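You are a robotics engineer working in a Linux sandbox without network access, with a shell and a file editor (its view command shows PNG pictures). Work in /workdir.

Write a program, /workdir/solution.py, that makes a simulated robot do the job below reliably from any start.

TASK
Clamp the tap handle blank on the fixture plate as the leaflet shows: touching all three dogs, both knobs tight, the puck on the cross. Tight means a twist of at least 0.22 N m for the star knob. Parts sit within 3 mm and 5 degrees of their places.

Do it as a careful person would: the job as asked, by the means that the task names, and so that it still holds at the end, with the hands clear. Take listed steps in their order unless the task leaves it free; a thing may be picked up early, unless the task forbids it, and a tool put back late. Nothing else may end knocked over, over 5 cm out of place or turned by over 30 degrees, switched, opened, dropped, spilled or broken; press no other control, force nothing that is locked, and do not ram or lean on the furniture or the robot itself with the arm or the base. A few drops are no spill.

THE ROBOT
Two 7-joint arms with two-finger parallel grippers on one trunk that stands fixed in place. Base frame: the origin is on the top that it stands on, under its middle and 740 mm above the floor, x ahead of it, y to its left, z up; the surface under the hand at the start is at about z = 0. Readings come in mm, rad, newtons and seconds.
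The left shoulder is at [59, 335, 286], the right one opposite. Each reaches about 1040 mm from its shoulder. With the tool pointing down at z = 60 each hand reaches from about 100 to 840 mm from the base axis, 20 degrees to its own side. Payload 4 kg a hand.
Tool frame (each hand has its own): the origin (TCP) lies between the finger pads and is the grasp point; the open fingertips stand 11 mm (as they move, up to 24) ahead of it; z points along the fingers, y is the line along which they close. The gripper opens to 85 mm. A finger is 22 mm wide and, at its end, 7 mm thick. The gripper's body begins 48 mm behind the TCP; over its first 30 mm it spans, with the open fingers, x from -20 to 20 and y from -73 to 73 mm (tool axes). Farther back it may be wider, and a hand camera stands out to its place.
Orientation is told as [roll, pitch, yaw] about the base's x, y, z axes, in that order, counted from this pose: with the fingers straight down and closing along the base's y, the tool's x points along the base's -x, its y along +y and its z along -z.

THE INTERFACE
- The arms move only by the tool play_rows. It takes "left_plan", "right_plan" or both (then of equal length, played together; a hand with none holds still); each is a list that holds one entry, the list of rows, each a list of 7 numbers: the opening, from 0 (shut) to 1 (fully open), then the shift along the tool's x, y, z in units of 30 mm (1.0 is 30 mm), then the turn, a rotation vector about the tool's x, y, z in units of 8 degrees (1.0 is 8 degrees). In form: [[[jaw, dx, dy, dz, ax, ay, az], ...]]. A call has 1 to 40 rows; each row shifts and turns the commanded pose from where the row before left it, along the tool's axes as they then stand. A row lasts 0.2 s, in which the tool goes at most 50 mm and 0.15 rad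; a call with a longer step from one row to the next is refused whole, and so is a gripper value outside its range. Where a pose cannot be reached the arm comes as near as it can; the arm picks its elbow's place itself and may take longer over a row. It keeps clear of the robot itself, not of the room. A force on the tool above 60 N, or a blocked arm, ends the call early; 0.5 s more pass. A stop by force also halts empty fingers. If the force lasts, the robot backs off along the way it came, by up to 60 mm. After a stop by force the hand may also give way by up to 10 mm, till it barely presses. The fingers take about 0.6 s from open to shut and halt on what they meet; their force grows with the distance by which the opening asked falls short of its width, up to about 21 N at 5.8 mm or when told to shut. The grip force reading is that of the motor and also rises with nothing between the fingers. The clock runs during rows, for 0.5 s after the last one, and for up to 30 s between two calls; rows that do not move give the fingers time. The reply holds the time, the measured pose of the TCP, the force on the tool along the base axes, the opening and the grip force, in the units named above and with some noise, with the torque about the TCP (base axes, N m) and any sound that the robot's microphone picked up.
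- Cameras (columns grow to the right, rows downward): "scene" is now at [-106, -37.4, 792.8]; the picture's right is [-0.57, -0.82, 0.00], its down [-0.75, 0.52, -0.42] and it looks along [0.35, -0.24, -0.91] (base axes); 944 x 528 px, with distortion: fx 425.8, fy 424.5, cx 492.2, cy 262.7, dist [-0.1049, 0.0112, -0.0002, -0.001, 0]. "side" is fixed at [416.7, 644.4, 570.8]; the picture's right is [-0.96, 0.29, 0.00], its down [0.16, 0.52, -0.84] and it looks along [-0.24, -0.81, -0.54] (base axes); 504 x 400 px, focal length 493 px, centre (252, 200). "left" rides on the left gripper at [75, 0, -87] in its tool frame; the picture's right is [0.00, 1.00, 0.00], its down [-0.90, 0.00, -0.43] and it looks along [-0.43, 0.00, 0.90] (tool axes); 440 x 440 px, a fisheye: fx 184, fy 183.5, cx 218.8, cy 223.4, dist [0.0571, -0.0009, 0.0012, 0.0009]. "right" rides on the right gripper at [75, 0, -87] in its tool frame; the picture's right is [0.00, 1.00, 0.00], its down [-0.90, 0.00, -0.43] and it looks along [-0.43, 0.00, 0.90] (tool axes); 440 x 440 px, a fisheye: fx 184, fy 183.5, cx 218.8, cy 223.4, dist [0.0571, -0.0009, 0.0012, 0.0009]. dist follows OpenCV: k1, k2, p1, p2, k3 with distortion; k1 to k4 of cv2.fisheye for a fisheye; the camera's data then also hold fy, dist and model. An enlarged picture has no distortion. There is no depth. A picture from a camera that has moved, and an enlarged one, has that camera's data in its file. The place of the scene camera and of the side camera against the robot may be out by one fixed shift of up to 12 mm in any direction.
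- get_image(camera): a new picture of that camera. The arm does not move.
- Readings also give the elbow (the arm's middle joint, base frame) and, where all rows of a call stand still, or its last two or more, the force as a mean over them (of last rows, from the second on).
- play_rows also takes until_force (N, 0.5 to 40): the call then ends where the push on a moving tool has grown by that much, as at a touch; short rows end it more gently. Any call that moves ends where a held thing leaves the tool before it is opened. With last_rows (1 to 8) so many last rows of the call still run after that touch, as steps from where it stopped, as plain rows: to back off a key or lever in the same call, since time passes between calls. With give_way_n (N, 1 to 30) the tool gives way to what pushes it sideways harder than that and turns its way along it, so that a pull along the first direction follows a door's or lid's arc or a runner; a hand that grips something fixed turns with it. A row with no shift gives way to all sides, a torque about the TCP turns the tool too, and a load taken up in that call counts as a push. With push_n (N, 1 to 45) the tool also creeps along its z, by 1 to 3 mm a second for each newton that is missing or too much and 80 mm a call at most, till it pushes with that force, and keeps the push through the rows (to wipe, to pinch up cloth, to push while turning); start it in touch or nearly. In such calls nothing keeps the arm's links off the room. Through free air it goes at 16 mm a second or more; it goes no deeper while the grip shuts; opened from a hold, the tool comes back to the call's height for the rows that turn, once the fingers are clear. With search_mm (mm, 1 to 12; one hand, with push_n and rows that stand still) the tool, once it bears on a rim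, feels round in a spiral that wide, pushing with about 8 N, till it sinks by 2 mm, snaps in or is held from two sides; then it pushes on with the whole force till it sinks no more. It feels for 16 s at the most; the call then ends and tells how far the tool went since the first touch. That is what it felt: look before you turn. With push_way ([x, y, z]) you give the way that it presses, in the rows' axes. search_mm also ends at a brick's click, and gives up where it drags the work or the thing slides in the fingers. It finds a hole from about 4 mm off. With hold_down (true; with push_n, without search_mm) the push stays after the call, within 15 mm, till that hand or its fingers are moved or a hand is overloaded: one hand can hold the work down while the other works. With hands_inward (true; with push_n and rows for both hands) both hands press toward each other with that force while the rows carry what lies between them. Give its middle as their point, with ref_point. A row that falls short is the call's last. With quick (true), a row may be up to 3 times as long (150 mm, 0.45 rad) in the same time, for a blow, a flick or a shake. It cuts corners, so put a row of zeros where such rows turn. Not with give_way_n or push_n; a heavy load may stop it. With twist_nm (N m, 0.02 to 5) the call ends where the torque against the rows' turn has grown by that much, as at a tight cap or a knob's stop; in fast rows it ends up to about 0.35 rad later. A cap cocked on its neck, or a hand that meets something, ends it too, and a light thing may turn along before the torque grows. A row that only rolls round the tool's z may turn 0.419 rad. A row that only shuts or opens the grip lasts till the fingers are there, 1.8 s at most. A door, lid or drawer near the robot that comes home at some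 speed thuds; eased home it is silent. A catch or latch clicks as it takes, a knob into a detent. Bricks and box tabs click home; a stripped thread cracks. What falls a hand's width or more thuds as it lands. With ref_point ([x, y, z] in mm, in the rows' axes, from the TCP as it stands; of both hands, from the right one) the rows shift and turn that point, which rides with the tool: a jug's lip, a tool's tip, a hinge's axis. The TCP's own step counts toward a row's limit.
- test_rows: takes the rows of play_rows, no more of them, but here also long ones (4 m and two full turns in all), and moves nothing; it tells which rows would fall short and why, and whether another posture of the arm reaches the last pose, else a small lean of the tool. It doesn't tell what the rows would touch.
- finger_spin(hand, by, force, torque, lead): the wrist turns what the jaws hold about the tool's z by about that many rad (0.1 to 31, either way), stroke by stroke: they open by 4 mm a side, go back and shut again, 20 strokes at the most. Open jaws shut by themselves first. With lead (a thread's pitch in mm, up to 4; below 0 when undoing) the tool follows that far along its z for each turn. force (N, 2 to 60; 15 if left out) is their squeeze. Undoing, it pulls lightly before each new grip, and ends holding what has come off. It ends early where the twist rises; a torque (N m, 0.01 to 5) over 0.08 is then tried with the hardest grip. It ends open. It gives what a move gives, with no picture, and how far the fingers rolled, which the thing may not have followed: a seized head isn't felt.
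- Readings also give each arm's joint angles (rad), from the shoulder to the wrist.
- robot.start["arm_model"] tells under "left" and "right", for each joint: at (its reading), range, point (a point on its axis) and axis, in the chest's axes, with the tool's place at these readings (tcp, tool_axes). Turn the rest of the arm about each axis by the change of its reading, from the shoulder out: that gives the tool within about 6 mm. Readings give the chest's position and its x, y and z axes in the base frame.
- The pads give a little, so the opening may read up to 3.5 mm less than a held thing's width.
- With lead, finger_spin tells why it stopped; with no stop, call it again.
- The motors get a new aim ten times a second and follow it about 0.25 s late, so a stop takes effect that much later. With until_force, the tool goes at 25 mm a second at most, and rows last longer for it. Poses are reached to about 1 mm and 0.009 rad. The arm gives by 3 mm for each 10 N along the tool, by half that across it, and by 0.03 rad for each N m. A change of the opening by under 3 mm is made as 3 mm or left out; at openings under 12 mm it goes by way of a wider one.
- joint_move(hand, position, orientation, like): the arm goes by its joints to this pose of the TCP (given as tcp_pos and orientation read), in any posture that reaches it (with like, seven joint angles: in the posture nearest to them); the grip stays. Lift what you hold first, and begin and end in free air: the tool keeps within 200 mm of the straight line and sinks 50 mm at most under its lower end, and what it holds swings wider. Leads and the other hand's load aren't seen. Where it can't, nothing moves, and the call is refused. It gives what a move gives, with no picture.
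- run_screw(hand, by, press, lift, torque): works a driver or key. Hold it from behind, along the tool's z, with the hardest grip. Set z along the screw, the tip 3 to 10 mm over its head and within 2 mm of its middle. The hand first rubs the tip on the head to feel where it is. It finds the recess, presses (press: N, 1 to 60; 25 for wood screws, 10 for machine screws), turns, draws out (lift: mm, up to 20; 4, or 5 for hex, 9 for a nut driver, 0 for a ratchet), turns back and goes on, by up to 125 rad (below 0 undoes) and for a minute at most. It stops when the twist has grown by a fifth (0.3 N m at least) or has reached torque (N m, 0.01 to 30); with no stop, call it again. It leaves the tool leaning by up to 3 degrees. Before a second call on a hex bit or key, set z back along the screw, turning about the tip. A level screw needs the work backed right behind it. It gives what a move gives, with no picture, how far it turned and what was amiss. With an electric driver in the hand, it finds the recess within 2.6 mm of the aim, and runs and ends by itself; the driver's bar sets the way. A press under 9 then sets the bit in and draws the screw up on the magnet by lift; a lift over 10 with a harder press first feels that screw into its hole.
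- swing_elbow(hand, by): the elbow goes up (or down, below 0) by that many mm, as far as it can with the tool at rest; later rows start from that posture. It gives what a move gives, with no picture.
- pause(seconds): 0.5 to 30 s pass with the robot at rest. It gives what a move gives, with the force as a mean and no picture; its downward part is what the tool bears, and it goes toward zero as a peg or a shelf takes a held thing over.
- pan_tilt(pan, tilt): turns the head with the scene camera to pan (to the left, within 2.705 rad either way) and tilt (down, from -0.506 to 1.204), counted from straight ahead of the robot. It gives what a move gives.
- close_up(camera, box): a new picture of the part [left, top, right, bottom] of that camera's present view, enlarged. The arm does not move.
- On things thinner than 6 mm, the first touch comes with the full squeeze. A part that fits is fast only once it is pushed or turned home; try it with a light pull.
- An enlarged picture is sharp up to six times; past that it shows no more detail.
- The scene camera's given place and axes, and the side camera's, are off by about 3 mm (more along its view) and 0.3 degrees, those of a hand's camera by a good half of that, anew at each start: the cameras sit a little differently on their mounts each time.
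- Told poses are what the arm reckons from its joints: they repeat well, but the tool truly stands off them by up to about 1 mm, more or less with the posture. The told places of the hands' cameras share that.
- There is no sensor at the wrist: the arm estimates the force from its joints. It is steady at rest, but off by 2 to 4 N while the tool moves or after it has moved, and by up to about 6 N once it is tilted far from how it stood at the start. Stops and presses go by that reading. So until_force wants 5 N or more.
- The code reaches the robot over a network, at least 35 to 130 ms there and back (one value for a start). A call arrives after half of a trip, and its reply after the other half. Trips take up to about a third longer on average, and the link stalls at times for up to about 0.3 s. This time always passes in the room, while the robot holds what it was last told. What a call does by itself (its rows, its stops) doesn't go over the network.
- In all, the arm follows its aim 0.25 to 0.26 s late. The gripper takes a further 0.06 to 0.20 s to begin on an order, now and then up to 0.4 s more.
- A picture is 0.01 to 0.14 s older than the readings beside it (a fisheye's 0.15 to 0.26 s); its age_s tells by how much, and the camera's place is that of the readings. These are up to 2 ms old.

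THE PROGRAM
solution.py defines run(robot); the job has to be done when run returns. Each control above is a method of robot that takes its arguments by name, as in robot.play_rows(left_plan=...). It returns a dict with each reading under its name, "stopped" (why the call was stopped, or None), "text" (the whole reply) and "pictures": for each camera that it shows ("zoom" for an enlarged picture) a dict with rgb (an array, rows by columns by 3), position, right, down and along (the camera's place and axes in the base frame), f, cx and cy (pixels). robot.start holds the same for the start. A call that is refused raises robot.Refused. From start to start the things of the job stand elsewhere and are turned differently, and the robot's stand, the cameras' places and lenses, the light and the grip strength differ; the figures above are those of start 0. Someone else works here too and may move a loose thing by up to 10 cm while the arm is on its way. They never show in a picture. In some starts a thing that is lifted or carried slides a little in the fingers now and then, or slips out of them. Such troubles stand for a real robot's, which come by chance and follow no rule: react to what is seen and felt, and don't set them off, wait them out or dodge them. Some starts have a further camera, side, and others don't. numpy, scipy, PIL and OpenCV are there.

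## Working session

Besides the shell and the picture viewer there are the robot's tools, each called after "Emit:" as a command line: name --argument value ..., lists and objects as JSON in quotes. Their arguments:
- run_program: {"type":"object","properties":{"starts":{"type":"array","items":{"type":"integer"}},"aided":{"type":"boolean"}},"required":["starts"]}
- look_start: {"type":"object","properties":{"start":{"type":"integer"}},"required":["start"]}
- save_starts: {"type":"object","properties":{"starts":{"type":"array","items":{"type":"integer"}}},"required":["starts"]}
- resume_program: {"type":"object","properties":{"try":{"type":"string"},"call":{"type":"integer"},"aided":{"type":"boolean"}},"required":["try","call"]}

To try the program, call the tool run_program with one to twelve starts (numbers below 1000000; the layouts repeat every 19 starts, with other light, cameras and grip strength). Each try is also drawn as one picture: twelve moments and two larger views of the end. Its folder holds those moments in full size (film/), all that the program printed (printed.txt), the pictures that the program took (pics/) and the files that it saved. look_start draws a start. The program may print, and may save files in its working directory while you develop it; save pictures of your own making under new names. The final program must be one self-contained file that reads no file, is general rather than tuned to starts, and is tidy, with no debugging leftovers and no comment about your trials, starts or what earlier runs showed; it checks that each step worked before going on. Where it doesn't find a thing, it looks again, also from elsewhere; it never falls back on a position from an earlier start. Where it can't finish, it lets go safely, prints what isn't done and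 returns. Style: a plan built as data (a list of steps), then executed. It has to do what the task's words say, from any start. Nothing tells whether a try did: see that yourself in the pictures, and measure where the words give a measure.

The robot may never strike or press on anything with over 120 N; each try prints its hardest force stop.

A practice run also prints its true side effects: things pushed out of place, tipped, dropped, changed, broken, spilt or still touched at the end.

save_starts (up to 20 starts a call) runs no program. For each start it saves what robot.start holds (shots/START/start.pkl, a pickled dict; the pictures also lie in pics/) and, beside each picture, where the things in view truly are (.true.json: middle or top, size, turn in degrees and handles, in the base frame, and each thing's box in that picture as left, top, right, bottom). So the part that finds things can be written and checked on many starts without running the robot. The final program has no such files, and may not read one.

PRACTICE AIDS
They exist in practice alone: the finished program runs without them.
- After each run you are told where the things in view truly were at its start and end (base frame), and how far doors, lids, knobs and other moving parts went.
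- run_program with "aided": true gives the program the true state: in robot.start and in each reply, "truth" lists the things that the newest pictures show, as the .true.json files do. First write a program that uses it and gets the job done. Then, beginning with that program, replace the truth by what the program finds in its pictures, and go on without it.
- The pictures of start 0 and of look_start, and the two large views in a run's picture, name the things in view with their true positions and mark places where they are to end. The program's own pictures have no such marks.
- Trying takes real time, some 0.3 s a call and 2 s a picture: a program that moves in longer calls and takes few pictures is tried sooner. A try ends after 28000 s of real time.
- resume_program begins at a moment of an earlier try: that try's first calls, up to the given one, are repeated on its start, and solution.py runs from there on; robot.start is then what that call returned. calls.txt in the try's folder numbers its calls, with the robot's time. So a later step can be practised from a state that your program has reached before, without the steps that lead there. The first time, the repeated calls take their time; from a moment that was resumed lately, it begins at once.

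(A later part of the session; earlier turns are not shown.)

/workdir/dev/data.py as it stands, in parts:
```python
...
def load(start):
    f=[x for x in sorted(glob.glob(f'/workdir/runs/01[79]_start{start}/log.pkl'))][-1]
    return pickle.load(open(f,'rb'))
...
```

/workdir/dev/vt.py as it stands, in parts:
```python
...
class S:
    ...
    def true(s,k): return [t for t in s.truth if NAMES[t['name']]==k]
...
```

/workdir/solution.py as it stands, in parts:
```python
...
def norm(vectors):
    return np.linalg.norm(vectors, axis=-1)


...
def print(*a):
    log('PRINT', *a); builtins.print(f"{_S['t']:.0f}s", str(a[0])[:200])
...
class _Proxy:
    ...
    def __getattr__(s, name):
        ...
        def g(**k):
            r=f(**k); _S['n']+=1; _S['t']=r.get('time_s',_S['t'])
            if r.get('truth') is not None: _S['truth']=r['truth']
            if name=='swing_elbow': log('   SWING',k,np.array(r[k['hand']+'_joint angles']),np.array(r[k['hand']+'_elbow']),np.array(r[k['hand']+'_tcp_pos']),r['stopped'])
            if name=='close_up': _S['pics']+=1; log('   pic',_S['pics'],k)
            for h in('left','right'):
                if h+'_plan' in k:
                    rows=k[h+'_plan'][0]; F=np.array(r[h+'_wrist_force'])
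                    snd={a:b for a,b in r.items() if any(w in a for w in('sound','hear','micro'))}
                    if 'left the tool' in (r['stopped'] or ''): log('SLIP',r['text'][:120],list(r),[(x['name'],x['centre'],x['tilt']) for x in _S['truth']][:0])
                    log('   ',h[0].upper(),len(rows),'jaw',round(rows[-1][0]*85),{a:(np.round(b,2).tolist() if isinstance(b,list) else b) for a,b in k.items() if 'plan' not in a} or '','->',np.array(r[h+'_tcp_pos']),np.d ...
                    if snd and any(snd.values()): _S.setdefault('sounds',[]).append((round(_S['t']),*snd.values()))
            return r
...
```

```bash
cd /workdir; grep -E 'SEARCH|THREAD' runs/021_start{16,4}/log.txt | cut -c1-80; tail -3 runs/021_start16/log.txt | cut -c1-200
```

```text
runs/021_start16/log.txt:[ 146.4 c89]  SEARCH sank 14.1
runs/021_start16/log.txt:[ 177.0 c111]  SEARCH sank 14.1
runs/021_start16/log.txt:[ 205.3 c132]  SEARCH sank 12.8
runs/021_start16/log.txt:[ 486.6 c310]  SEARCH sank 0.0
runs/021_start16/log.txt:[ 491.4 c312]  THREAD True
runs/021_start16/log.txt:[ 541.1 c334]  SEARCH sank 0.6
runs/021_start16/log.txt:[ 545.9 c336]  THREAD True
runs/021_start4/log.txt:[ 142.7 c90]  SEARCH sank 13.0
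runs/021_start4/log.txt:[ 361.0 c233]  SEARCH sank 12.4
runs/021_start4/log.txt:[ 425.4 c280]  SEARCH sank 14.0
runs/021_start4/log.txt:[ 513.5 c340]  SEARCH sank -1.1
runs/021_start4/log.txt:[ 518.3 c342]  THREAD True
runs/021_start4/log.txt:[ 564.0 c362]  SEARCH sank 0.2
runs/021_start4/log.txt:[ 569.1 c364]  THREAD True
[ 867.0 c504]    pic 118 {'camera': 'scene', 'box': [401, 89, 666, 237]}
[ 867.0 c505]    pic 119 {'camera': 'scene', 'box': [581, 76, 848, 227]}
[ 867.0 c505] PRINT The blank is clamped.
```

```bash
cd /workdir; cat > dev/adhoc.py <<'EOF'
import numpy as np
from scipy.spatial.transform import Rotation
np.set_printoptions(precision=1, suppress=True, linewidth=200)
class A:
    def __init__(s, robot, side, jaw):
        s.r, s.side, s.jaw, s.reply = robot, side, jaw, robot.start
    @property
    def R(s): return Rotation.from_euler('xyz', s.reply[s.side+'_orientation']).as_matrix() @ np.diag([-1.,1,-1])
    @property
    def p(s): return np.array(s.reply[s.side+'_tcp_pos'])
    def row(s, m=(0,0,0), d=(0,0,0)): return [s.jaw/85, *[float(a)/30 for a in m], *[float(a)/8 for a in d]]
    def play(s, rows, tag='', **k):
        s.reply = s.r.play_rows(**{s.side+'_plan':[rows]}, **k); s.show(tag); return s.reply['stopped']
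    def move(s, v, step=20, tag='', **k):
        v=np.array(v,float); n=int(np.linalg.norm(v)//step)+1
        return s.play([s.row(v@s.R/n)]*n+[s.row()], tag, **k)
    def roll(s, deg, lead=0, step=23.9, tag='', **k):
        n=int(abs(deg)//step)+1
        return s.play([s.row((0,0,lead*deg/360/n),(0,0,deg/n))]*n, tag, **k)
    def truth(s, *names):
        return ' '.join(f"{x['name'].split()[-1]}{[int(c) for c in x['centre']]}y{x['yaw']:.0f}t{x['tilt']:.0f}" for x in s.reply.get('truth',[]) if any(n in x['name'] for n in names))
    names=('blank','plate')
    def show(s, tag):
        r=s.reply
        print(f"{r['time_s']:.1f} {tag}", s.p, np.degrees(r[s.side+'_orientation']), 'F', np.array(r[s.side+'_wrist_force']), (r['stopped'] or '')[-60:], s.truth(*s.names).replace(', ',' '))
EOF
cat dev/adhoc.py > solution.py; cat >> solution.py <<'EOF'
def run(robot):
    a=A(robot,'left',0); a.names=('blank','plate','strip'); a.show('start')
    a.play([a.row()]*3,'search',push_n=6,search_mm=3,push_way=[0,0,1]); print(a.reply['text'][:300])
    a.roll(119,tag='roll',push_n=5)
    a.move((0,0,7),5,'pull',until_force=6)
    a.jaw=47; a.play([a.row()],'open')
    a.move((0,0,60),tag='up')
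EOF
```

```text
(no output)
```

Emit:
resume_program --try "022_start65" --call 477 --aided true

```text
start 65: the program ran to its end; ended at 762 s after 5 calls; force stops 0; side effects: none; picture: runs/023_start65/film.png
truly, at the start (base frame, mm): fixture plate middle [232.0, -108.0, 35.0], turned 176.0 degrees; brass stop dog middle [268.0, 141.0, 18.0], turned 80.0 degrees; brass stop dog middle [160.0, 214.0, 13.0], turned -78.0 degrees; brass stop dog middle [169.0, 346.0, 18.0], turned -98.0 degrees; fiberboard spoil strip middle [293.0, -456.0, 26.0], turned -1.0 degrees; walnut tap handle blank middle [294.0, -369.0, 34.0], turned -1.0 degrees; touch-off puck middle [364.0, 359.0, 15.0], turned 80.0 degrees; heel post middle [242.0, 272.0, 31.0], turned 20.0 degrees; clamp bar middle [235.0, -290.0, 28.0], turned -91.0 degrees; heel post middle [197.0, 139.0, 15.0], turned 39.0 degrees; clamp bar middle [355.0, -292.0, 28.0], turned -91.0 degrees; star knob middle [360.0, 300.0, 24.0], turned 90.0 degrees; star knob middle [390.0, 169.0, 24.0], turned -85.0 degrees; fixture leaflet middle [569.0, 26.0, 133.0], turned -89.0 degrees; pin board middle [290.0, 250.0, 14.0], turned -90.0 degrees; green t-shirt middle [548.0, 728.0, 48.0], its own corners (two of the hem, then the upper outer ends) [[642.0, 736.0, 7.0], [537.0, 709.0, 6.0], [628.0, 857.0, 16.0], [617.0, 668.0, 5.0]], the middle of its top edge [437.0, 760.0, 9.0], 12% lying open
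truly, at the end (base frame, mm): fixture plate middle [232.0, -108.0, 35.0], turned 176.0 degrees; brass stop dog middle [365.0, -142.0, 22.0], turned 9.0 degrees; brass stop dog middle [137.0, -172.0, 22.0], turned -176.0 degrees; brass stop dog middle [272.0, -181.0, 22.0], turned -80.0 degrees; fiberboard spoil strip middle [230.0, -141.0, 22.0], turned -4.0 degrees; walnut tap handle blank middle [222.0, -134.0, 38.0], turned -1.0 degrees; touch-off puck middle [364.0, 359.0, 15.0], turned 80.0 degrees; heel post middle [326.0, -49.0, 27.0], turned -6.0 degrees; clamp bar middle [143.0, -77.0, 56.0], turned 174.0 degrees; heel post middle [146.0, -37.0, 27.0], turned -142.0 degrees; clamp bar middle [323.0, -89.0, 56.0], turned 175.0 degrees; star knob middle [323.0, -94.0, 80.0], turned -122.0 degrees; star knob middle [390.0, 169.0, 24.0], turned -85.0 degrees; fixture leaflet middle [569.0, 26.0, 133.0], turned -89.0 degrees; blue towel middle [172.0, -647.0, 24.0], its own corners [[168.0, -592.0, 1.0], [44.0, -625.0, 15.0], [167.0, -695.0, 48.0], [299.0, -560.0, 1.0]], 22% lying open; stock board middle [294.0, -371.0, 11.0], turned -91.0 degrees
737.5 start [323.5 -94.2 103.8] [  0.2   0.  176.1] F [-0.4 -0.6  0.7] ose now lies on the row's line, as far along as the tool got plate[232 -108 35]y176t0 strip[230 -141 22]y-4t0 blank[222 -134 38]y-1t0
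754.7 search [323.6 -94.2 103.4] [  0.3  -0.4 175.8] F [-1.4  0.1  6.2]  plate[232 -108 35]y176t0 strip[230 -141 22]y-4t0 blank[222 -134 38]y-1t0
time_s: 754.7
left_tcp_pos: [323.6, -94.2, 103.4]
left_orientation: [0.005, -0.007, 3.068]
left_wrist_force: [-1.4, 0.1, 6.2]
left_mean force: [-0.29, -0.05, 5.11]
left_ft_torque: [0.11, 0.11, 0.07]
left_width: 37.4
left_finger_force: 23.0
left_joint angles: [1.037, 0.665, 0.047, 1.611, -0.051, 0.86
758.4 roll [322.3 -94.8 102.9] [ 0.1  0.3 57.6] F [-1.6 -1.6  6.9]  plate[232 -108 35]y176t0 strip[230 -141 22]y-4t0 blank[222 -134 38]y-1t0
759.5 pull [322.3 -94.8 102.9] [ 0.1  0.3 57.5] F [ 0.6 -0.2  1.7] ose now lies on the row's line, as far along as the tool got plate[232 -108 35]y176t0 strip[230 -141 22]y-4t0 blank[222 -134 38]y-1t0
760.5 open [322.3 -94.7 102.8] [ 0.1  0.3 57.5] F [0.4 0.9 1.7]  plate[232 -108 35]y176t0 strip[230 -141 22]y-4t0 blank[222 -134 38]y-1t0
762.1 up [322.6 -94.8 163.2] [ 0.   0.3 57.5] F [-1.3  0.   0.8]  plate[232 -108 35]y176t0 strip[230 -141 22]y-4t0 blank[222 -134 38]y-1t0
```

```bash
cd /workdir; cat dev/adhoc.py > solution.py; cat >> solution.py <<'EOF'
def run(robot):
    a=A(robot,'left',0); a.names=('blank','plate'); a.show('start')
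    a.move(np.array([323.0,-93.6,122.6])-a.p,tag='over')
    a.move(np.array([323.1,-93.3,109.7])-a.p,5,tag='feel',until_force=7)
    a.move(np.array([323.2,-93.5,106.9])-a.p,tag='go')
    for i in range(5):
        if a.move((0,0,-1),tag='down',until_force=6): break
    a.play([a.row()]*3,'wait')
EOF
sed -n '470,479p' runs/022_start65/calls.txt
```

```text
470 729.1 s play_rows
471 732.7 s play_rows
472 732.8 s close_up
473 733.0 s close_up
474 734.0 s play_rows
475 735.4 s play_rows
476 736.4 s play_rows
477 737.5 s play_rows
478 754.7 s play_rows
479 758.4 s play_rows
```

Emit:
resume_program --try "022_start65" --call 473 --aided true

```text
start 65: the program ran to its end; ended at 741 s after 7 calls; force stops 0; side effects: star knob is still touched; picture: runs/024_start65/film.png
truly, at the start (base frame, mm): fixture plate middle [232.0, -108.0, 35.0], turned 176.0 degrees; brass stop dog middle [268.0, 141.0, 18.0], turned 80.0 degrees; brass stop dog middle [160.0, 214.0, 13.0], turned -78.0 degrees; brass stop dog middle [169.0, 346.0, 18.0], turned -98.0 degrees; fiberboard spoil strip middle [293.0, -456.0, 26.0], turned -1.0 degrees; walnut tap handle blank middle [294.0, -369.0, 34.0], turned -1.0 degrees; touch-off puck middle [364.0, 359.0, 15.0], turned 80.0 degrees; heel post middle [242.0, 272.0, 31.0], turned 20.0 degrees; clamp bar middle [235.0, -290.0, 28.0], turned -91.0 degrees; heel post middle [197.0, 139.0, 15.0], turned 39.0 degrees; clamp bar middle [355.0, -292.0, 28.0], turned -91.0 degrees; star knob middle [360.0, 300.0, 24.0], turned 90.0 degrees; star knob middle [390.0, 169.0, 24.0], turned -85.0 degrees; fixture leaflet middle [569.0, 26.0, 133.0], turned -89.0 degrees; pin board middle [290.0, 250.0, 14.0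], turned -90.0 degrees; green t-shirt middle [548.0, 728.0, 48.0], its own corners (two of the hem, then the upper outer ends) [[642.0, 736.0, 7.0], [537.0, 709.0, 6.0], [628.0, 857.0, 16.0], [617.0, 668.0, 5.0]], the middle of its top edge [437.0, 760.0, 9.0], 12% lying open
truly, at the end (base frame, mm): fixture plate middle [232.0, -108.0, 35.0], turned 176.0 degrees; brass stop dog middle [365.0, -142.0, 22.0], turned 7.0 degrees; brass stop dog middle [137.0, -172.0, 22.0], turned -176.0 degrees; brass stop dog middle [272.0, -181.0, 22.0], turned -80.0 degrees; fiberboard spoil strip middle [232.0, -142.0, 22.0], turned -4.0 degrees; walnut tap handle blank middle [232.0, -143.0, 38.0], turned -4.0 degrees; touch-off puck middle [364.0, 359.0, 15.0], turned 80.0 degrees; heel post middle [326.0, -49.0, 27.0], turned -6.0 degrees; clamp bar middle [144.0, -77.0, 56.0], turned 176.0 degrees; heel post middle [146.0, -37.0, 27.0], turned -142.0 degrees; clamp bar middle [324.0, -90.0, 56.0], turned 177.0 degrees; star knob middle [323.0, -94.0, 81.0], turned -4.0 degrees; star knob middle [390.0, 169.0, 24.0], turned -85.0 degrees; fixture leaflet middle [569.0, 26.0, 133.0], turned -89.0 degrees; stock board middle [294.0, -371.0, 11.0], turned -91.0 degrees; blue towel middle [172.0, -647.0, 24.0], its own corners [[168.0, -592.0, 1.0], [44.0, -625.0, 15.0], [167.0, -695.0, 48.0], [299.0, -560.0, 1.0]], 22% lying open
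733.0 start [323.7 -94.6 122.5] [  0.2  -0.1 176.1] F [-1.1  0.2  0.6]  plate[232 -108 35]y176t0 blank[232 -143 38]y-4t0
734.0 over [322.9 -93.5 123.3] [  0.3  -0.1 176.2] F [-1.   0.   0.2]  plate[232 -108 35]y176t0 blank[232 -143 38]y-4t0
735.3 feel [323.3 -92.8 109.4] [  0.2  -0.1 176.2] F [-0.9  1.4  0.3]  plate[232 -108 35]y176t0 blank[232 -143 38]y-4t0
736.3 go [323.  -93.8 107. ] [  0.2  -0.1 176.1] F [-0.9  1.2 -0.6]  plate[232 -108 35]y176t0 blank[232 -143 38]y-4t0
737.3 down [323.1 -93.6 105.7] [  0.2  -0.1 176.2] F [-0.8  1.1 -0.2]  plate[232 -108 35]y176t0 blank[232 -143 38]y-4t0
738.3 down [323.1 -94.1 104.9] [  0.3   0.  176.1] F [ 0.2 -0.2 -0.7]  plate[232 -108 35]y176t0 blank[232 -143 38]y-4t0
739.5 down [323.2 -94.5 103.5] [  0.3  -0.1 176.2] F [ 0.6 -0.3 -0.4] ose now lies on the row's line, as far along as the tool got plate[232 -108 35]y176t0 blank[232 -143 38]y-4t0
740.7 wait [323.2 -94.5 103.5] [  0.3  -0.1 176.2] F [ 0.8 -0.1 -0.7]  plate[232 -108 35]y176t0 blank[232 -143 38]y-4t0
```

```bash
cd /workdir; cat dev/adhoc.py > solution.py; cat >> solution.py <<'EOF'
def to(a,p,tag):
    for i in range(3):
        d=np.array(p)-a.p
        if np.abs(d).max()<0.35: break
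        a.reply=a.r.play_rows(left_plan=[[a.row(d@a.R),a.row()]])
    a.show(tag)
def run(robot):
    a=A(robot,'left',0); a.names=('blank','knob'); 
    a.truth=lambda *n,f=a.truth: ' '.join(x for x in f(*n).replace(', ',',').split() if '390' not in x)
    for off in ((0,1.2),(0,2),(1.5,0),(0,-2.5),(0,3.5)):
        c=np.array([323.2+off[0],-94.5+off[1]])
        to(a,[*c,112],'above'+str(off)); to(a,[*c,106],'low')
        a.jaw=43; a.play([a.row()]*3,'drop')
        to(a,[*c,103.5],'follow')
        a.jaw=0; a.play([a.row()],'shut')
        if a.move((0,0,8),5,'pull',until_force=8): a.move((0,0,8),5,'pull2',until_force=10)
EOF
```

```text
(no output)
```

Emit:
resume_program --try "022_start65" --call 473 --aided true

```text
start 65: the program ran to its end; ended at 793 s after 54 calls; force stops 0; side effects: none; picture: runs/025_start65/film.png
truly, at the start (base frame, mm): fixture plate middle [232.0, -108.0, 35.0], turned 176.0 degrees; brass stop dog middle [268.0, 141.0, 18.0], turned 80.0 degrees; brass stop dog middle [160.0, 214.0, 13.0], turned -78.0 degrees; brass stop dog middle [169.0, 346.0, 18.0], turned -98.0 degrees; fiberboard spoil strip middle [293.0, -456.0, 26.0], turned -1.0 degrees; walnut tap handle blank middle [294.0, -369.0, 34.0], turned -1.0 degrees; touch-off puck middle [364.0, 359.0, 15.0], turned 80.0 degrees; heel post middle [242.0, 272.0, 31.0], turned 20.0 degrees; clamp bar middle [235.0, -290.0, 28.0], turned -91.0 degrees; heel post middle [197.0, 139.0, 15.0], turned 39.0 degrees; clamp bar middle [355.0, -292.0, 28.0], turned -91.0 degrees; star knob middle [360.0, 300.0, 24.0], turned 90.0 degrees; star knob middle [390.0, 169.0, 24.0], turned -85.0 degrees; fixture leaflet middle [569.0, 26.0, 133.0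], turned -89.0 degrees; pin board middle [290.0, 250.0, 14.0], turned -90.0 degrees; green t-shirt middle [548.0, 728.0, 48.0], its own corners (two of the hem, then the upper outer ends) [[642.0, 736.0, 7.0], [537.0, 709.0, 6.0], [628.0, 857.0, 16.0], [617.0, 668.0, 5.0]], the middle of its top edge [437.0, 760.0, 9.0], 12% lying open
truly, at the end (base frame, mm): fixture plate middle [233.0, -108.0, 35.0], turned 176.0 degrees; brass stop dog middle [365.0, -143.0, 22.0], turned 12.0 degrees; brass stop dog middle [138.0, -172.0, 22.0], turned -176.0 degrees; brass stop dog middle [272.0, -182.0, 22.0], turned -82.0 degrees; fiberboard spoil strip middle [232.0, -143.0, 22.0], turned -5.0 degrees; walnut tap handle blank middle [229.0, -142.0, 38.0], turned -4.0 degrees; touch-off puck middle [364.0, 359.0, 15.0], turned 80.0 degrees; heel post middle [327.0, -50.0, 27.0], turned -6.0 degrees; clamp bar middle [144.0, -78.0, 56.0], turned 174.0 degrees; heel post middle [148.0, -38.0, 27.0], turned -142.0 degrees; clamp bar middle [324.0, -90.0, 56.0], turned 174.0 degrees; star knob middle [362.0, -90.0, 30.0], turned 147.0 degrees; star knob middle [390.0, 169.0, 24.0], turned -85.0 degrees; fixture leaflet middle [569.0, 26.0, 133.0], turned -89.0 degrees; stock board middle [294.0, -371.0, 11.0], turned -91.0 degrees; blue towel middle [172.0, -647.0, 24.0], its own corners [[168.0, -592.0, 1.0], [44.0, -625.0, 15.0], [167.0, -695.0, 48.0], [299.0, -560.0, 1.0]], 22% lying open
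176.1] F [-1.1 -0.2  1.3]  blank[229,-141,38]y-3t0 knob[324,-94,89]y-4t0
760.7 low [324.3 -94.5 105.7] [  0.   -0.1 176. ] F [-2.2  1.5  1.4]  blank[229,-141,38]y-3t0 knob[323,-94,83]y-4t2
762.1 drop [325.7 -95.1 106.4] [  0.   -0.1 176. ] F [-0.8  0.1  0.7]  blank[229,-141,38]y-3t0 knob[325,-97,81]y-4t3
765.0 follow [324.5 -95.1 103.3] [  0.   -0.1 176. ] F [ 0.9 -0.1  0.8]  blank[229,-141,38]y-3t0 knob[325,-97,81]y-4t3
766.5 shut [324.2 -94.2 104.3] [ -0.1  -0.2 176. ] F [-1.3  2.5  1.6]  blank[229,-141,38]y-3t0 knob[323,-94,81]y-3t0
767.6 pull [324.3 -94.4 104.5] [  0.3  -0.1 176. ] F [ 0.  -0.1  0.6] ose now lies on the row's line, as far along as the tool got blank[229,-142,38]y-4t0 knob[323,-94,81]y-3t0
768.9 pull2 [324.4 -94.4 104.4] [  0.2  -0.1 176. ] F [1.5 0.6 1. ] ose now lies on the row's line, as far along as the tool got blank[229,-142,38]y-4t0 knob[323,-94,81]y-4t0
769.8 above(0, -2.5) [322.9 -96.7 112. ] [  0.2  -0.1 176. ] F [-0.2 -0.6  1.2]  blank[229,-142,38]y-4t0 knob[322,-97,89]y-3t0
772.8 low [324.3 -96.6 105.5] [  0.2  -0.1 176. ] F [0.6 0.2 0.5]  blank[229,-142,38]y-4t0 knob[323,-96,82]y-3t0
774.6 drop [325.1 -95.2 106.3] [ -1.4   0.  176.1] F [-0.2  0.7  0.5]  blank[229,-142,38]y-4t0 knob[324,-94,81]y-4t0
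777.6 follow [323.9 -97.1 103. ] [  0.1   0.  176.1] F [-0.8  1.6  0.6]  blank[229,-142,38]y-4t0 knob[324,-94,81]y-4t0
779.2 shut [324.3 -94.9 103.4] [ -0.1  -0.2 176.2] F [-1.   4.6  1.9]  blank[229,-142,38]y-4t0 knob[324,-94,81]y-4t0
780.4 pull [323.9 -95.4 104.1] [  0.   -0.2 176.1] F [-1.1  0.2  0.1] ose now lies on the row's line, as far along as the tool got blank[229,-142,38]y-4t0 knob[324,-95,81]y-4t1
781.6 pull2 [324.1 -94.3 111.1] [ -0.1  -0.2 176.2] F [-0.4  1.4 -0.6]  blank[229,-142,38]y-4t0 knob[324,-94,88]y-4t1
783.5 above(0, 3.5) [323.5 -91.2 112. ] [ -0.1  -0.2 176.2] F [-0.6  0.8  0. ]  blank[229,-142,38]y-4t0 knob[323,-91,89]y-4t1
786.5 low [323.8 -91.7 105.8] [ -0.1  -0.2 176.2] F [0.7 0.4 0.6]  blank[229,-142,38]y-4t0 knob[323,-91,83]y-4t1
787.9 drop [323.8 -91.7 105.8] [ -0.1  -0.2 176.2] F [0.7 0.  1. ]  blank[229,-142,38]y-4t0 knob[362,-90,30]y147t180
790.8 follow [322.8 -91.1 104.2] [ -0.1  -0.2 176.2] F [-0.7 -0.3  1.7]  blank[229,-142,38]y-4t0 knob[362,-90,30]y147t180
792.2 shut [322.8 -91.1 104. ] [ -0.1  -0.2 176.2] F [-0.8 -0.2  1.5]  blank[229,-142,38]y-4t0 knob[362,-90,30]y147t180
793.4 pull [323.3 -91.6 112.2] [ -0.1  -0.2 176.2] F [-0.7  1.2  1.2]  blank[229,-142,38]y-4t0 knob[362,-90,30]y147t180
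```

```bash
cd /workdir; head -17 runs/025_start65/printed.txt | sed 's/ose now lies.*tool got/STOP/' | cut -c1-170
```

```text
735.9 above(0, 1.2) [323.6 -93.  112.9] [  0.3  -0.1 176.2] F [-1.1 -0.2  0.2]  blank[232,-143,38]y-4t0 knob[323,-93,90]y-4t0
738.9 low [323.1 -93.2 105. ] [  0.4   0.  176.1] F [ 0.4 -1.7 -0.2]  blank[229,-141,38]y-3t0 knob[323,-93,81]y-4t0
740.3 drop [323.1 -93.3 104.9] [ -0.1   0.  176.1] F [-0.5  0.2  0.5]  blank[229,-141,38]y-3t0 knob[323,-93,81]y-4t0
741.2 follow [323.2 -93.  103.8] [ -0.2   0.  176.1] F [-0.1  0.5  0.2]  blank[229,-141,38]y-3t0 knob[323,-93,81]y-4t0
742.9 shut [323.2 -93.1 104. ] [  0.1   0.  176.1] F [-0.1 -2.2  0.3]  blank[229,-141,38]y-3t0 knob[323,-93,81]y-4t0
744.1 pull [323.3 -92.7 111.1] [ -0.1   0.  176.1] F [-0.3  0.4  0.4]  blank[229,-141,38]y-3t0 knob[323,-92,88]y-4t0
747.1 above(0, 2) [323.2 -92.6 111.7] [ -0.1   0.  176.1] F [-0.4 -0.4  0.5]  blank[229,-141,38]y-3t0 knob[323,-92,88]y-4t0
748.1 low [323.3 -92.8 106.1] [ -0.1   0.  176.1] F [-1.3 -0.3  1.1]  blank[229,-141,38]y-3t0 knob[323,-92,83]y-4t0
749.5 drop [323.3 -92.7 106.2] [ -0.1   0.  176.1] F [-1.4 -0.3  1.3]  blank[229,-141,38]y-3t0 knob[323,-93,81]y-4t0
750.4 follow [323.1 -92.3 103.5] [ -0.1   0.  176.1] F [-0.6 -0.8  1.6]  blank[229,-141,38]y-3t0 knob[323,-93,81]y-4t0
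752.3 shut [323.1 -93.6 104.3] [  0.1   0.  176.1] F [-0.8 -3.8  1.6]  blank[229,-141,38]y-3t0 knob[323,-93,81]y-4t0
753.5 pull [323.1 -93.3 104.2] [  0.    0.  176.1] F [-1.1  0.4  1.1] STOP blank[229,-141,38]y-3t0 knob[323,-93,81]y-4t0
754.8 pull2 [323.  -93.2 111.9] [  0.1   0.  176.1] F [-1.7  0.5  0.7]  blank[229,-141,38]y-3t0 knob[323,-93,89]y-4t0
757.7 above(1.5, 0) [324.  -94.4 112.2] [  0.1   0.  176.1] F [-1.1 -0.2  1.3]  blank[229,-141,38]y-3t0 knob[324,-94,89]y-4t0
760.7 low [324.3 -94.5 105.7] [  0.   -0.1 176. ] F [-2.2  1.5  1.4]  blank[229,-141,38]y-3t0 knob[323,-94,83]y-4t2
762.1 drop [325.7 -95.1 106.4] [  0.   -0.1 176. ] F [-0.8  0.1  0.7]  blank[229,-141,38]y-3t0 knob[325,-97,81]y-4t3
765.0 follow [324.5 -95.1 103.3] [  0.   -0.1 176. ] F [ 0.9 -0.1  0.8]  blank[229,-141,38]y-3t0 knob[325,-97,81]y-4t3
```

```bash
cd /workdir; cat dev/adhoc.py > solution.py; cat >> solution.py <<'EOF'
def to(a,p):
    for i in range(2):
        d=np.array(p)-a.p
        if np.abs(d).max()<0.35: break
        a.reply=a.r.play_rows(left_plan=[[a.row(d@a.R),a.row()]])
def run(robot):
    a=A(robot,'left',0); a.names=('blank','knob'); show=a.show; a.show=lambda t:None
    T=lambda *n:' '.join(x for x in a.truth(*n).replace(', ',',').split() if '390' not in x)
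    for off in ((0,1),(1,0),(0,-1),(-1,0),(1,1),(-1,-1.2),(0,1.7),(1.7,0)):
        c=np.array([323.2+off[0],-94.4+off[1]])
        to(a,[*c,108]); p=a.p; k=T('knob')
        a.jaw=47; a.play([a.row()]*3); d=a.p-p; s=T('knob','blank')
        to(a,[*c,104]); p2=a.p
        a.jaw=0; a.play([a.row()]); s2=T('knob','blank'); d2=a.p-p2
        n=0
        while a.move((0,0,9),5,until_force=8+2*n) and n<3: n+=1
        print(off,p,k,'| drop',d,s,'| shut',d2,s2,'| pulls',n,T('blank'))
    to(a,[323.2,-94.4,108]); a.jaw=47; a.play([a.row()]*3); a.move((0,0,60)); print(T('knob','blank','bar'))
EOF
```

```text
(no output)
```

Emit:
resume_program --try "022_start65" --call 473 --aided true

```text
start 65: the program ran to its end; ended at 814 s after 69 calls; force stops 0; side effects: none; picture: runs/026_start65/film.png
truly, at the start (base frame, mm): fixture plate middle [232.0, -108.0, 35.0], turned 176.0 degrees; brass stop dog middle [268.0, 141.0, 18.0], turned 80.0 degrees; brass stop dog middle [160.0, 214.0, 13.0], turned -78.0 degrees; brass stop dog middle [169.0, 346.0, 18.0], turned -98.0 degrees; fiberboard spoil strip middle [293.0, -456.0, 26.0], turned -1.0 degrees; walnut tap handle blank middle [294.0, -369.0, 34.0], turned -1.0 degrees; touch-off puck middle [364.0, 359.0, 15.0], turned 80.0 degrees; heel post middle [242.0, 272.0, 31.0], turned 20.0 degrees; clamp bar middle [235.0, -290.0, 28.0], turned -91.0 degrees; heel post middle [197.0, 139.0, 15.0], turned 39.0 degrees; clamp bar middle [355.0, -292.0, 28.0], turned -91.0 degrees; star knob middle [360.0, 300.0, 24.0], turned 90.0 degrees; star knob middle [390.0, 169.0, 24.0], turned -85.0 degrees; fixture leaflet middle [569.0, 26.0, 133.0], turned -89.0 degrees; pin board middle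 [290.0, 250.0, 14.0], turned -90.0 degrees; green t-shirt middle [548.0, 728.0, 48.0], its own corners (two of the hem, then the upper outer ends) [[642.0, 736.0, 7.0], [537.0, 709.0, 6.0], [628.0, 857.0, 16.0], [617.0, 668.0, 5.0]], the middle of its top edge [437.0, 760.0, 9.0], 12% lying open
truly, at the end (base frame, mm): fixture plate middle [232.0, -108.0, 35.0], turned 176.0 degrees; brass stop dog middle [365.0, -143.0, 22.0], turned 7.0 degrees; brass stop dog middle [137.0, -172.0, 22.0], turned -176.0 degrees; brass stop dog middle [272.0, -182.0, 22.0], turned -80.0 degrees; fiberboard spoil strip middle [232.0, -142.0, 22.0], turned -4.0 degrees; walnut tap handle blank middle [232.0, -143.0, 38.0], turned -4.0 degrees; touch-off puck middle [364.0, 359.0, 15.0], turned 80.0 degrees; heel post middle [326.0, -50.0, 27.0], turned -19.0 degrees; clamp bar middle [144.0, -78.0, 56.0], turned 176.0 degrees; heel post middle [146.0, -37.0, 27.0], turned -142.0 degrees; clamp bar middle [322.0, -91.0, 56.0], turned 177.0 degrees; star knob middle [323.0, -95.0, 81.0], turned -4.0 degrees; star knob middle [390.0, 169.0, 24.0], turned -85.0 degrees; fixture leaflet middle [569.0, 26.0, 133.0], turned -89.0 degrees; blue towel middle [172.0, -647.0, 24.0], its own corners [[168.0, -592.0, 1.0], [44.0, -625.0, 15.0], [167.0, -695.0, 48.0], [299.0, -560.0, 1.0]], 22% lying open; stock board middle [294.0, -371.0, 11.0], turned -91.0 degrees
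(0, 1) [323.4 -93.9 107.7] knob[323,-94,85]y-4t0 | drop [0. 0. 0.] blank[232,-143,38]y-4t0 knob[323,-94,81]y-4t0 | shut [-0.1 -0.6  0.3] blank[232,-143,38]y-4t0 knob[323,-94,81]y-4t0 | pulls 1 blank[232,-143,38]y-4t0
(1, 0) [324.5 -94.5 107.3] knob[324,-94,84]y-4t1 | drop [0. 0. 0.] blank[232,-143,38]y-4t0 knob[323,-94,81]y-4t0 | shut [-0.1 -0.1  0. ] blank[232,-143,38]y-4t0 knob[323,-94,81]y-4t0 | pulls 1 blank[232,-143,38]y-4t0
(0, -1) [323.4 -95.  108.8] knob[322,-95,85]y-4t0 | drop [ 0.   0.  -0.1] blank[232,-143,38]y-4t0 knob[323,-94,81]y-4t0 | shut [0.3 1.  0.4] blank[232,-143,38]y-4t0 knob[323,-94,81]y-4t0 | pulls 1 blank[232,-143,38]y-4t0
(-1, 0) [322.4 -94.8 107.7] knob[322,-95,84]y-4t0 | drop [0.1 0.  1. ] blank[232,-143,38]y-4t0 knob[323,-94,81]y-4t0 | shut [ 0.1  0.6 -0.1] blank[232,-143,38]y-4t0 knob[323,-94,81]y-4t0 | pulls 3 blank[232,-143,38]y-4t0
(1, 1) [324.6 -93.9 107.6] knob[325,-94,84]y-4t0 | drop [-0.3  0.1  1. ] blank[232,-143,38]y-4t0 knob[323,-94,81]y-4t0 | shut [ 0.7 -1.5  0.7] blank[232,-143,38]y-4t0 knob[323,-94,81]y-4t0 | pulls 1 blank[232,-143,38]y-4t0
(-1, -1.2) [322.  -95.4 108.3] knob[320,-95,85]y-4t0 | drop [ 0.4 -0.2 -0.1] blank[232,-143,38]y-4t0 knob[323,-94,81]y-4t0 | shut [0.3 1.  0.4] blank[232,-143,38]y-4t0 knob[323,-94,81]y-4t0 | pulls 3 blank[232,-143,38]y-4t0
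(0, 1.7) [323.6 -93.3 107.9] knob[324,-93,85]y-4t0 | drop [0.  0.1 0. ] blank[232,-143,38]y-4t0 knob[323,-95,81]y-6t0 | shut [ 0.6 -1.6  0.7] blank[232,-143,38]y-4t0 knob[323,-94,81]y-4t0 | pulls 0 blank[232,-143,38]y-4t0
(1.7, 0) [325.  -94.6 107.8] knob[324,-94,84]y-4t0 | drop [0. 0. 0.] blank[232,-143,38]y-4t0 knob[323,-95,81]y-3t0 | shut [ 0.  -1.2  0.3] blank[232,-143,38]y-4t0 knob[323,-95,81]y-4t0 | pulls 1 blank[232,-143,38]y-4t0
blank[232,-143,38]y-4t0 bar[144,-78,56]y176t0 bar[322,-91,56]y177t0 knob[323,-95,81]y-4t0
```

```bash
cd /workdir; cat dev/ed.py dev/build.sh; python - <<'EOF'
import json,glob
f=sorted(glob.glob('shots/*/pics/*scene.true.json'))[0]
d=json.load(open(f))
for x in (d if isinstance(d,list) else d.get('things',d)):
    if any(k in x['name'] for k in('strip','blank','dog','bar')): print({k:v for k,v in x.items() if k not in('box',)})
EOF
ls shots | tr '\n' ' '; sed -n 1,60p dev/tp.py
```

```text
def sub(f,a,b,n=1):
    f='/workdir/src/'+[x for x in __import__('os').listdir('/workdir/src') if x.startswith(f)][0]
    s=open(f).read(); assert s.count(a)==n,(f,a,s.count(a)); open(f,'w').write(s.replace(a,b))
def between(f,a,b,new):
    f='/workdir/src/'+[x for x in __import__('os').listdir('/workdir/src') if x.startswith(f)][0]
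    s=open(f).read(); assert s.count(a)==1,(f,a,s.count(a)); i=s.index(a); j=s.index(b,i+1) if b else len(s); open(f,'w').write(s[:i]+new+s[j:])
#!/bin/bash
cd /workdir; cat src/p[0-9]_*.py > dev/sol.py
{'name': 'brass stop dog', 'centre': [181.0, 112.0, 30.0], 'size': [16.0, 16.0, 36.0], 'yaw': 21.0, 'tilt': 0, 'foot_top_z': [12.0, 48.0]}
{'name': 'brass stop dog', 'centre': [401.0, 197.0, 30.0], 'size': [16.0, 16.0, 36.0], 'yaw': 150.0, 'tilt': 0, 'foot_top_z': [12.0, 48.0]}
{'name': 'brass stop dog', 'centre': [271.0, 208.0, 18.0], 'size': [16.0, 16.0, 36.0], 'yaw': -171.0, 'tilt': 0, 'foot_top_z': [0.0, 36.0]}
{'name': 'fiberboard spoil strip', 'centre': [300.0, -611.0, 26.0], 'size': [250.0, 55.0, 8.0], 'yaw': -1.0, 'tilt': 0, 'foot_top_z': [22.0, 30.0]}
{'name': 'walnut tap handle blank', 'centre': [302.0, -524.0, 34.0], 'size': [250.0, 55.0, 24.0], 'yaw': -1.0, 'tilt': 0, 'foot_top_z': [22.0, 46.0]}
{'name': 'clamp bar', 'centre': [244.0, -444.0, 28.0], 'size': [24.0, 103.0, 12.0], 'yaw': -91.0, 'tilt': 0, 'foot_top_z': [22.0, 34.0]}
{'name': 'clamp bar', 'centre': [364.0, -447.0, 28.0], 'size': [24.0, 103.0, 12.0], 'yaw': -91.0, 'tilt': 0, 'foot_top_z': [22.0, 34.0]}
0 1 10 11 12 13 14 15 16 17 18 2 3 4 40 5 6 7 8 9 from tq import *
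import sys
WS={**pickle.load(open('worlds0.pkl','rb')),**pickle.load(open('worlds1.pkl','rb'))}
def lean(p): return angle(p[:3,2],-Z)
class W2(Worker):
    def pick(s,m):
        s.m=m
        if not m.arm.resting: pass
        for a in s.cell.arms:
            if a is not m.arm: s.cell.put(a,a.rest)
        h=backed_off(m.start@m.grip,gripper_balls(m.opening)); m.arm.opening=m.opening
        r=m.arm.route(h)
        if not r: print('R1',origin(m.arm.pose),m.arm.joints,origin(h),m.arm.posture(h)[0],why(m.arm,np.array([h]),m.arm.balls(),[]),m.arm.link_clearance(m.arm.posture(h)[0]),m.arm.link_clearance(m.arm.joints),m.arm.clearance(np.array([m.arm.pose,h]),m.arm.balls(),floor=70))
        s.cell.put(m.arm,h)
        s.world.things.remove(m.thing); m.arm.held=m.thing; m.arm.hold=inverse(m.grip); s.cell.reply[m.arm.side+'_width']=m.grips.width
        p=m.start@m.grip; s.cell.put(m.arm,shift(z=max(30,HIGH-lowest(p,m.arm.balls())))@p)
        g=m.target@m.grip; h=shift(z=max(ENTRY.get(m.thing.kind,0)+15,HIGH-lowest(g,m.arm.balls())))@g
        r2=m.arm.route(h); s.cell.put(m.arm,h)
        s.out.append(f"{m.thing.kind}{m.arm.side[0].upper()}{m.cost:.0f}({lean(p):.0f}>{lean(g):.0f})"+("E" if m.grips.width!=WIDTHS[m.thing.kind] else "")+('' if r else '!r1')+('' if r2 else '!r2'))
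    def seat(s,a,t): return True
    def lower(s,a,t,e): s.out[-1]='PARK:'+s.out[-1]
    def release(s,a):
        t=a.held; a.held=None; t.pose=s.m.target
        if tilt(t.pose)<60 and tilt(t.pose)>1: t=levelled(t); t.pose[2,3]=18
        s.world.add(t); a.opening=s.m.opening; s.cell.put(a,backed_off(s.m.target@s.m.grip,a.balls()))
    def snug(s,step):
        t=s.occupant(step); m=cheapest(plan_move(arm, t, grips_across(t.kind,0), room=16) for arm in s.cell.arms_for(t.centre))
        s.out.append(f"snug{m.arm.side[0]}" if m else 'NOSNUG'); t.pose=s.place_of(step); s.finished.add(step)
    def tighten(s,step):
        t=s.occupant(step)
        for stroke in (240, 180, 120, 60):
            if m := cheapest(plan_move(arm, t, grips_across(t.kind,0), room=13, roll=stroke) for arm in s.cell.arms_for(t.centre)): break
        s.out.append(f"tight{m.arm.side[0]}{stroke}" if m else 'NOTIGHT'); t.pose=s.place_of(step); s.finished.add(step)
for st in sorted(WS)[int(sys.argv[1])::2] if __name__=='__main__' else []:
    t0=time.time(); c=FakeCell(WS[st]['start'])
    for k,p in WS[st]['things']: c.world.add(Thing(k,p))
    plan=PLAN[1:-1]; w=W2(c,plan); w.out=[]
    for i in range(30):
        u=[s for s in plan if not w.is_done(s)]
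        if not u: break
        try: getattr(w,u[0].action)(u[0])
        except Trouble as e: w.out.append('TROUBLE '+str(e)); break
    print(st%19,*w.out,round(time.time()-t0,1),flush=True)
```

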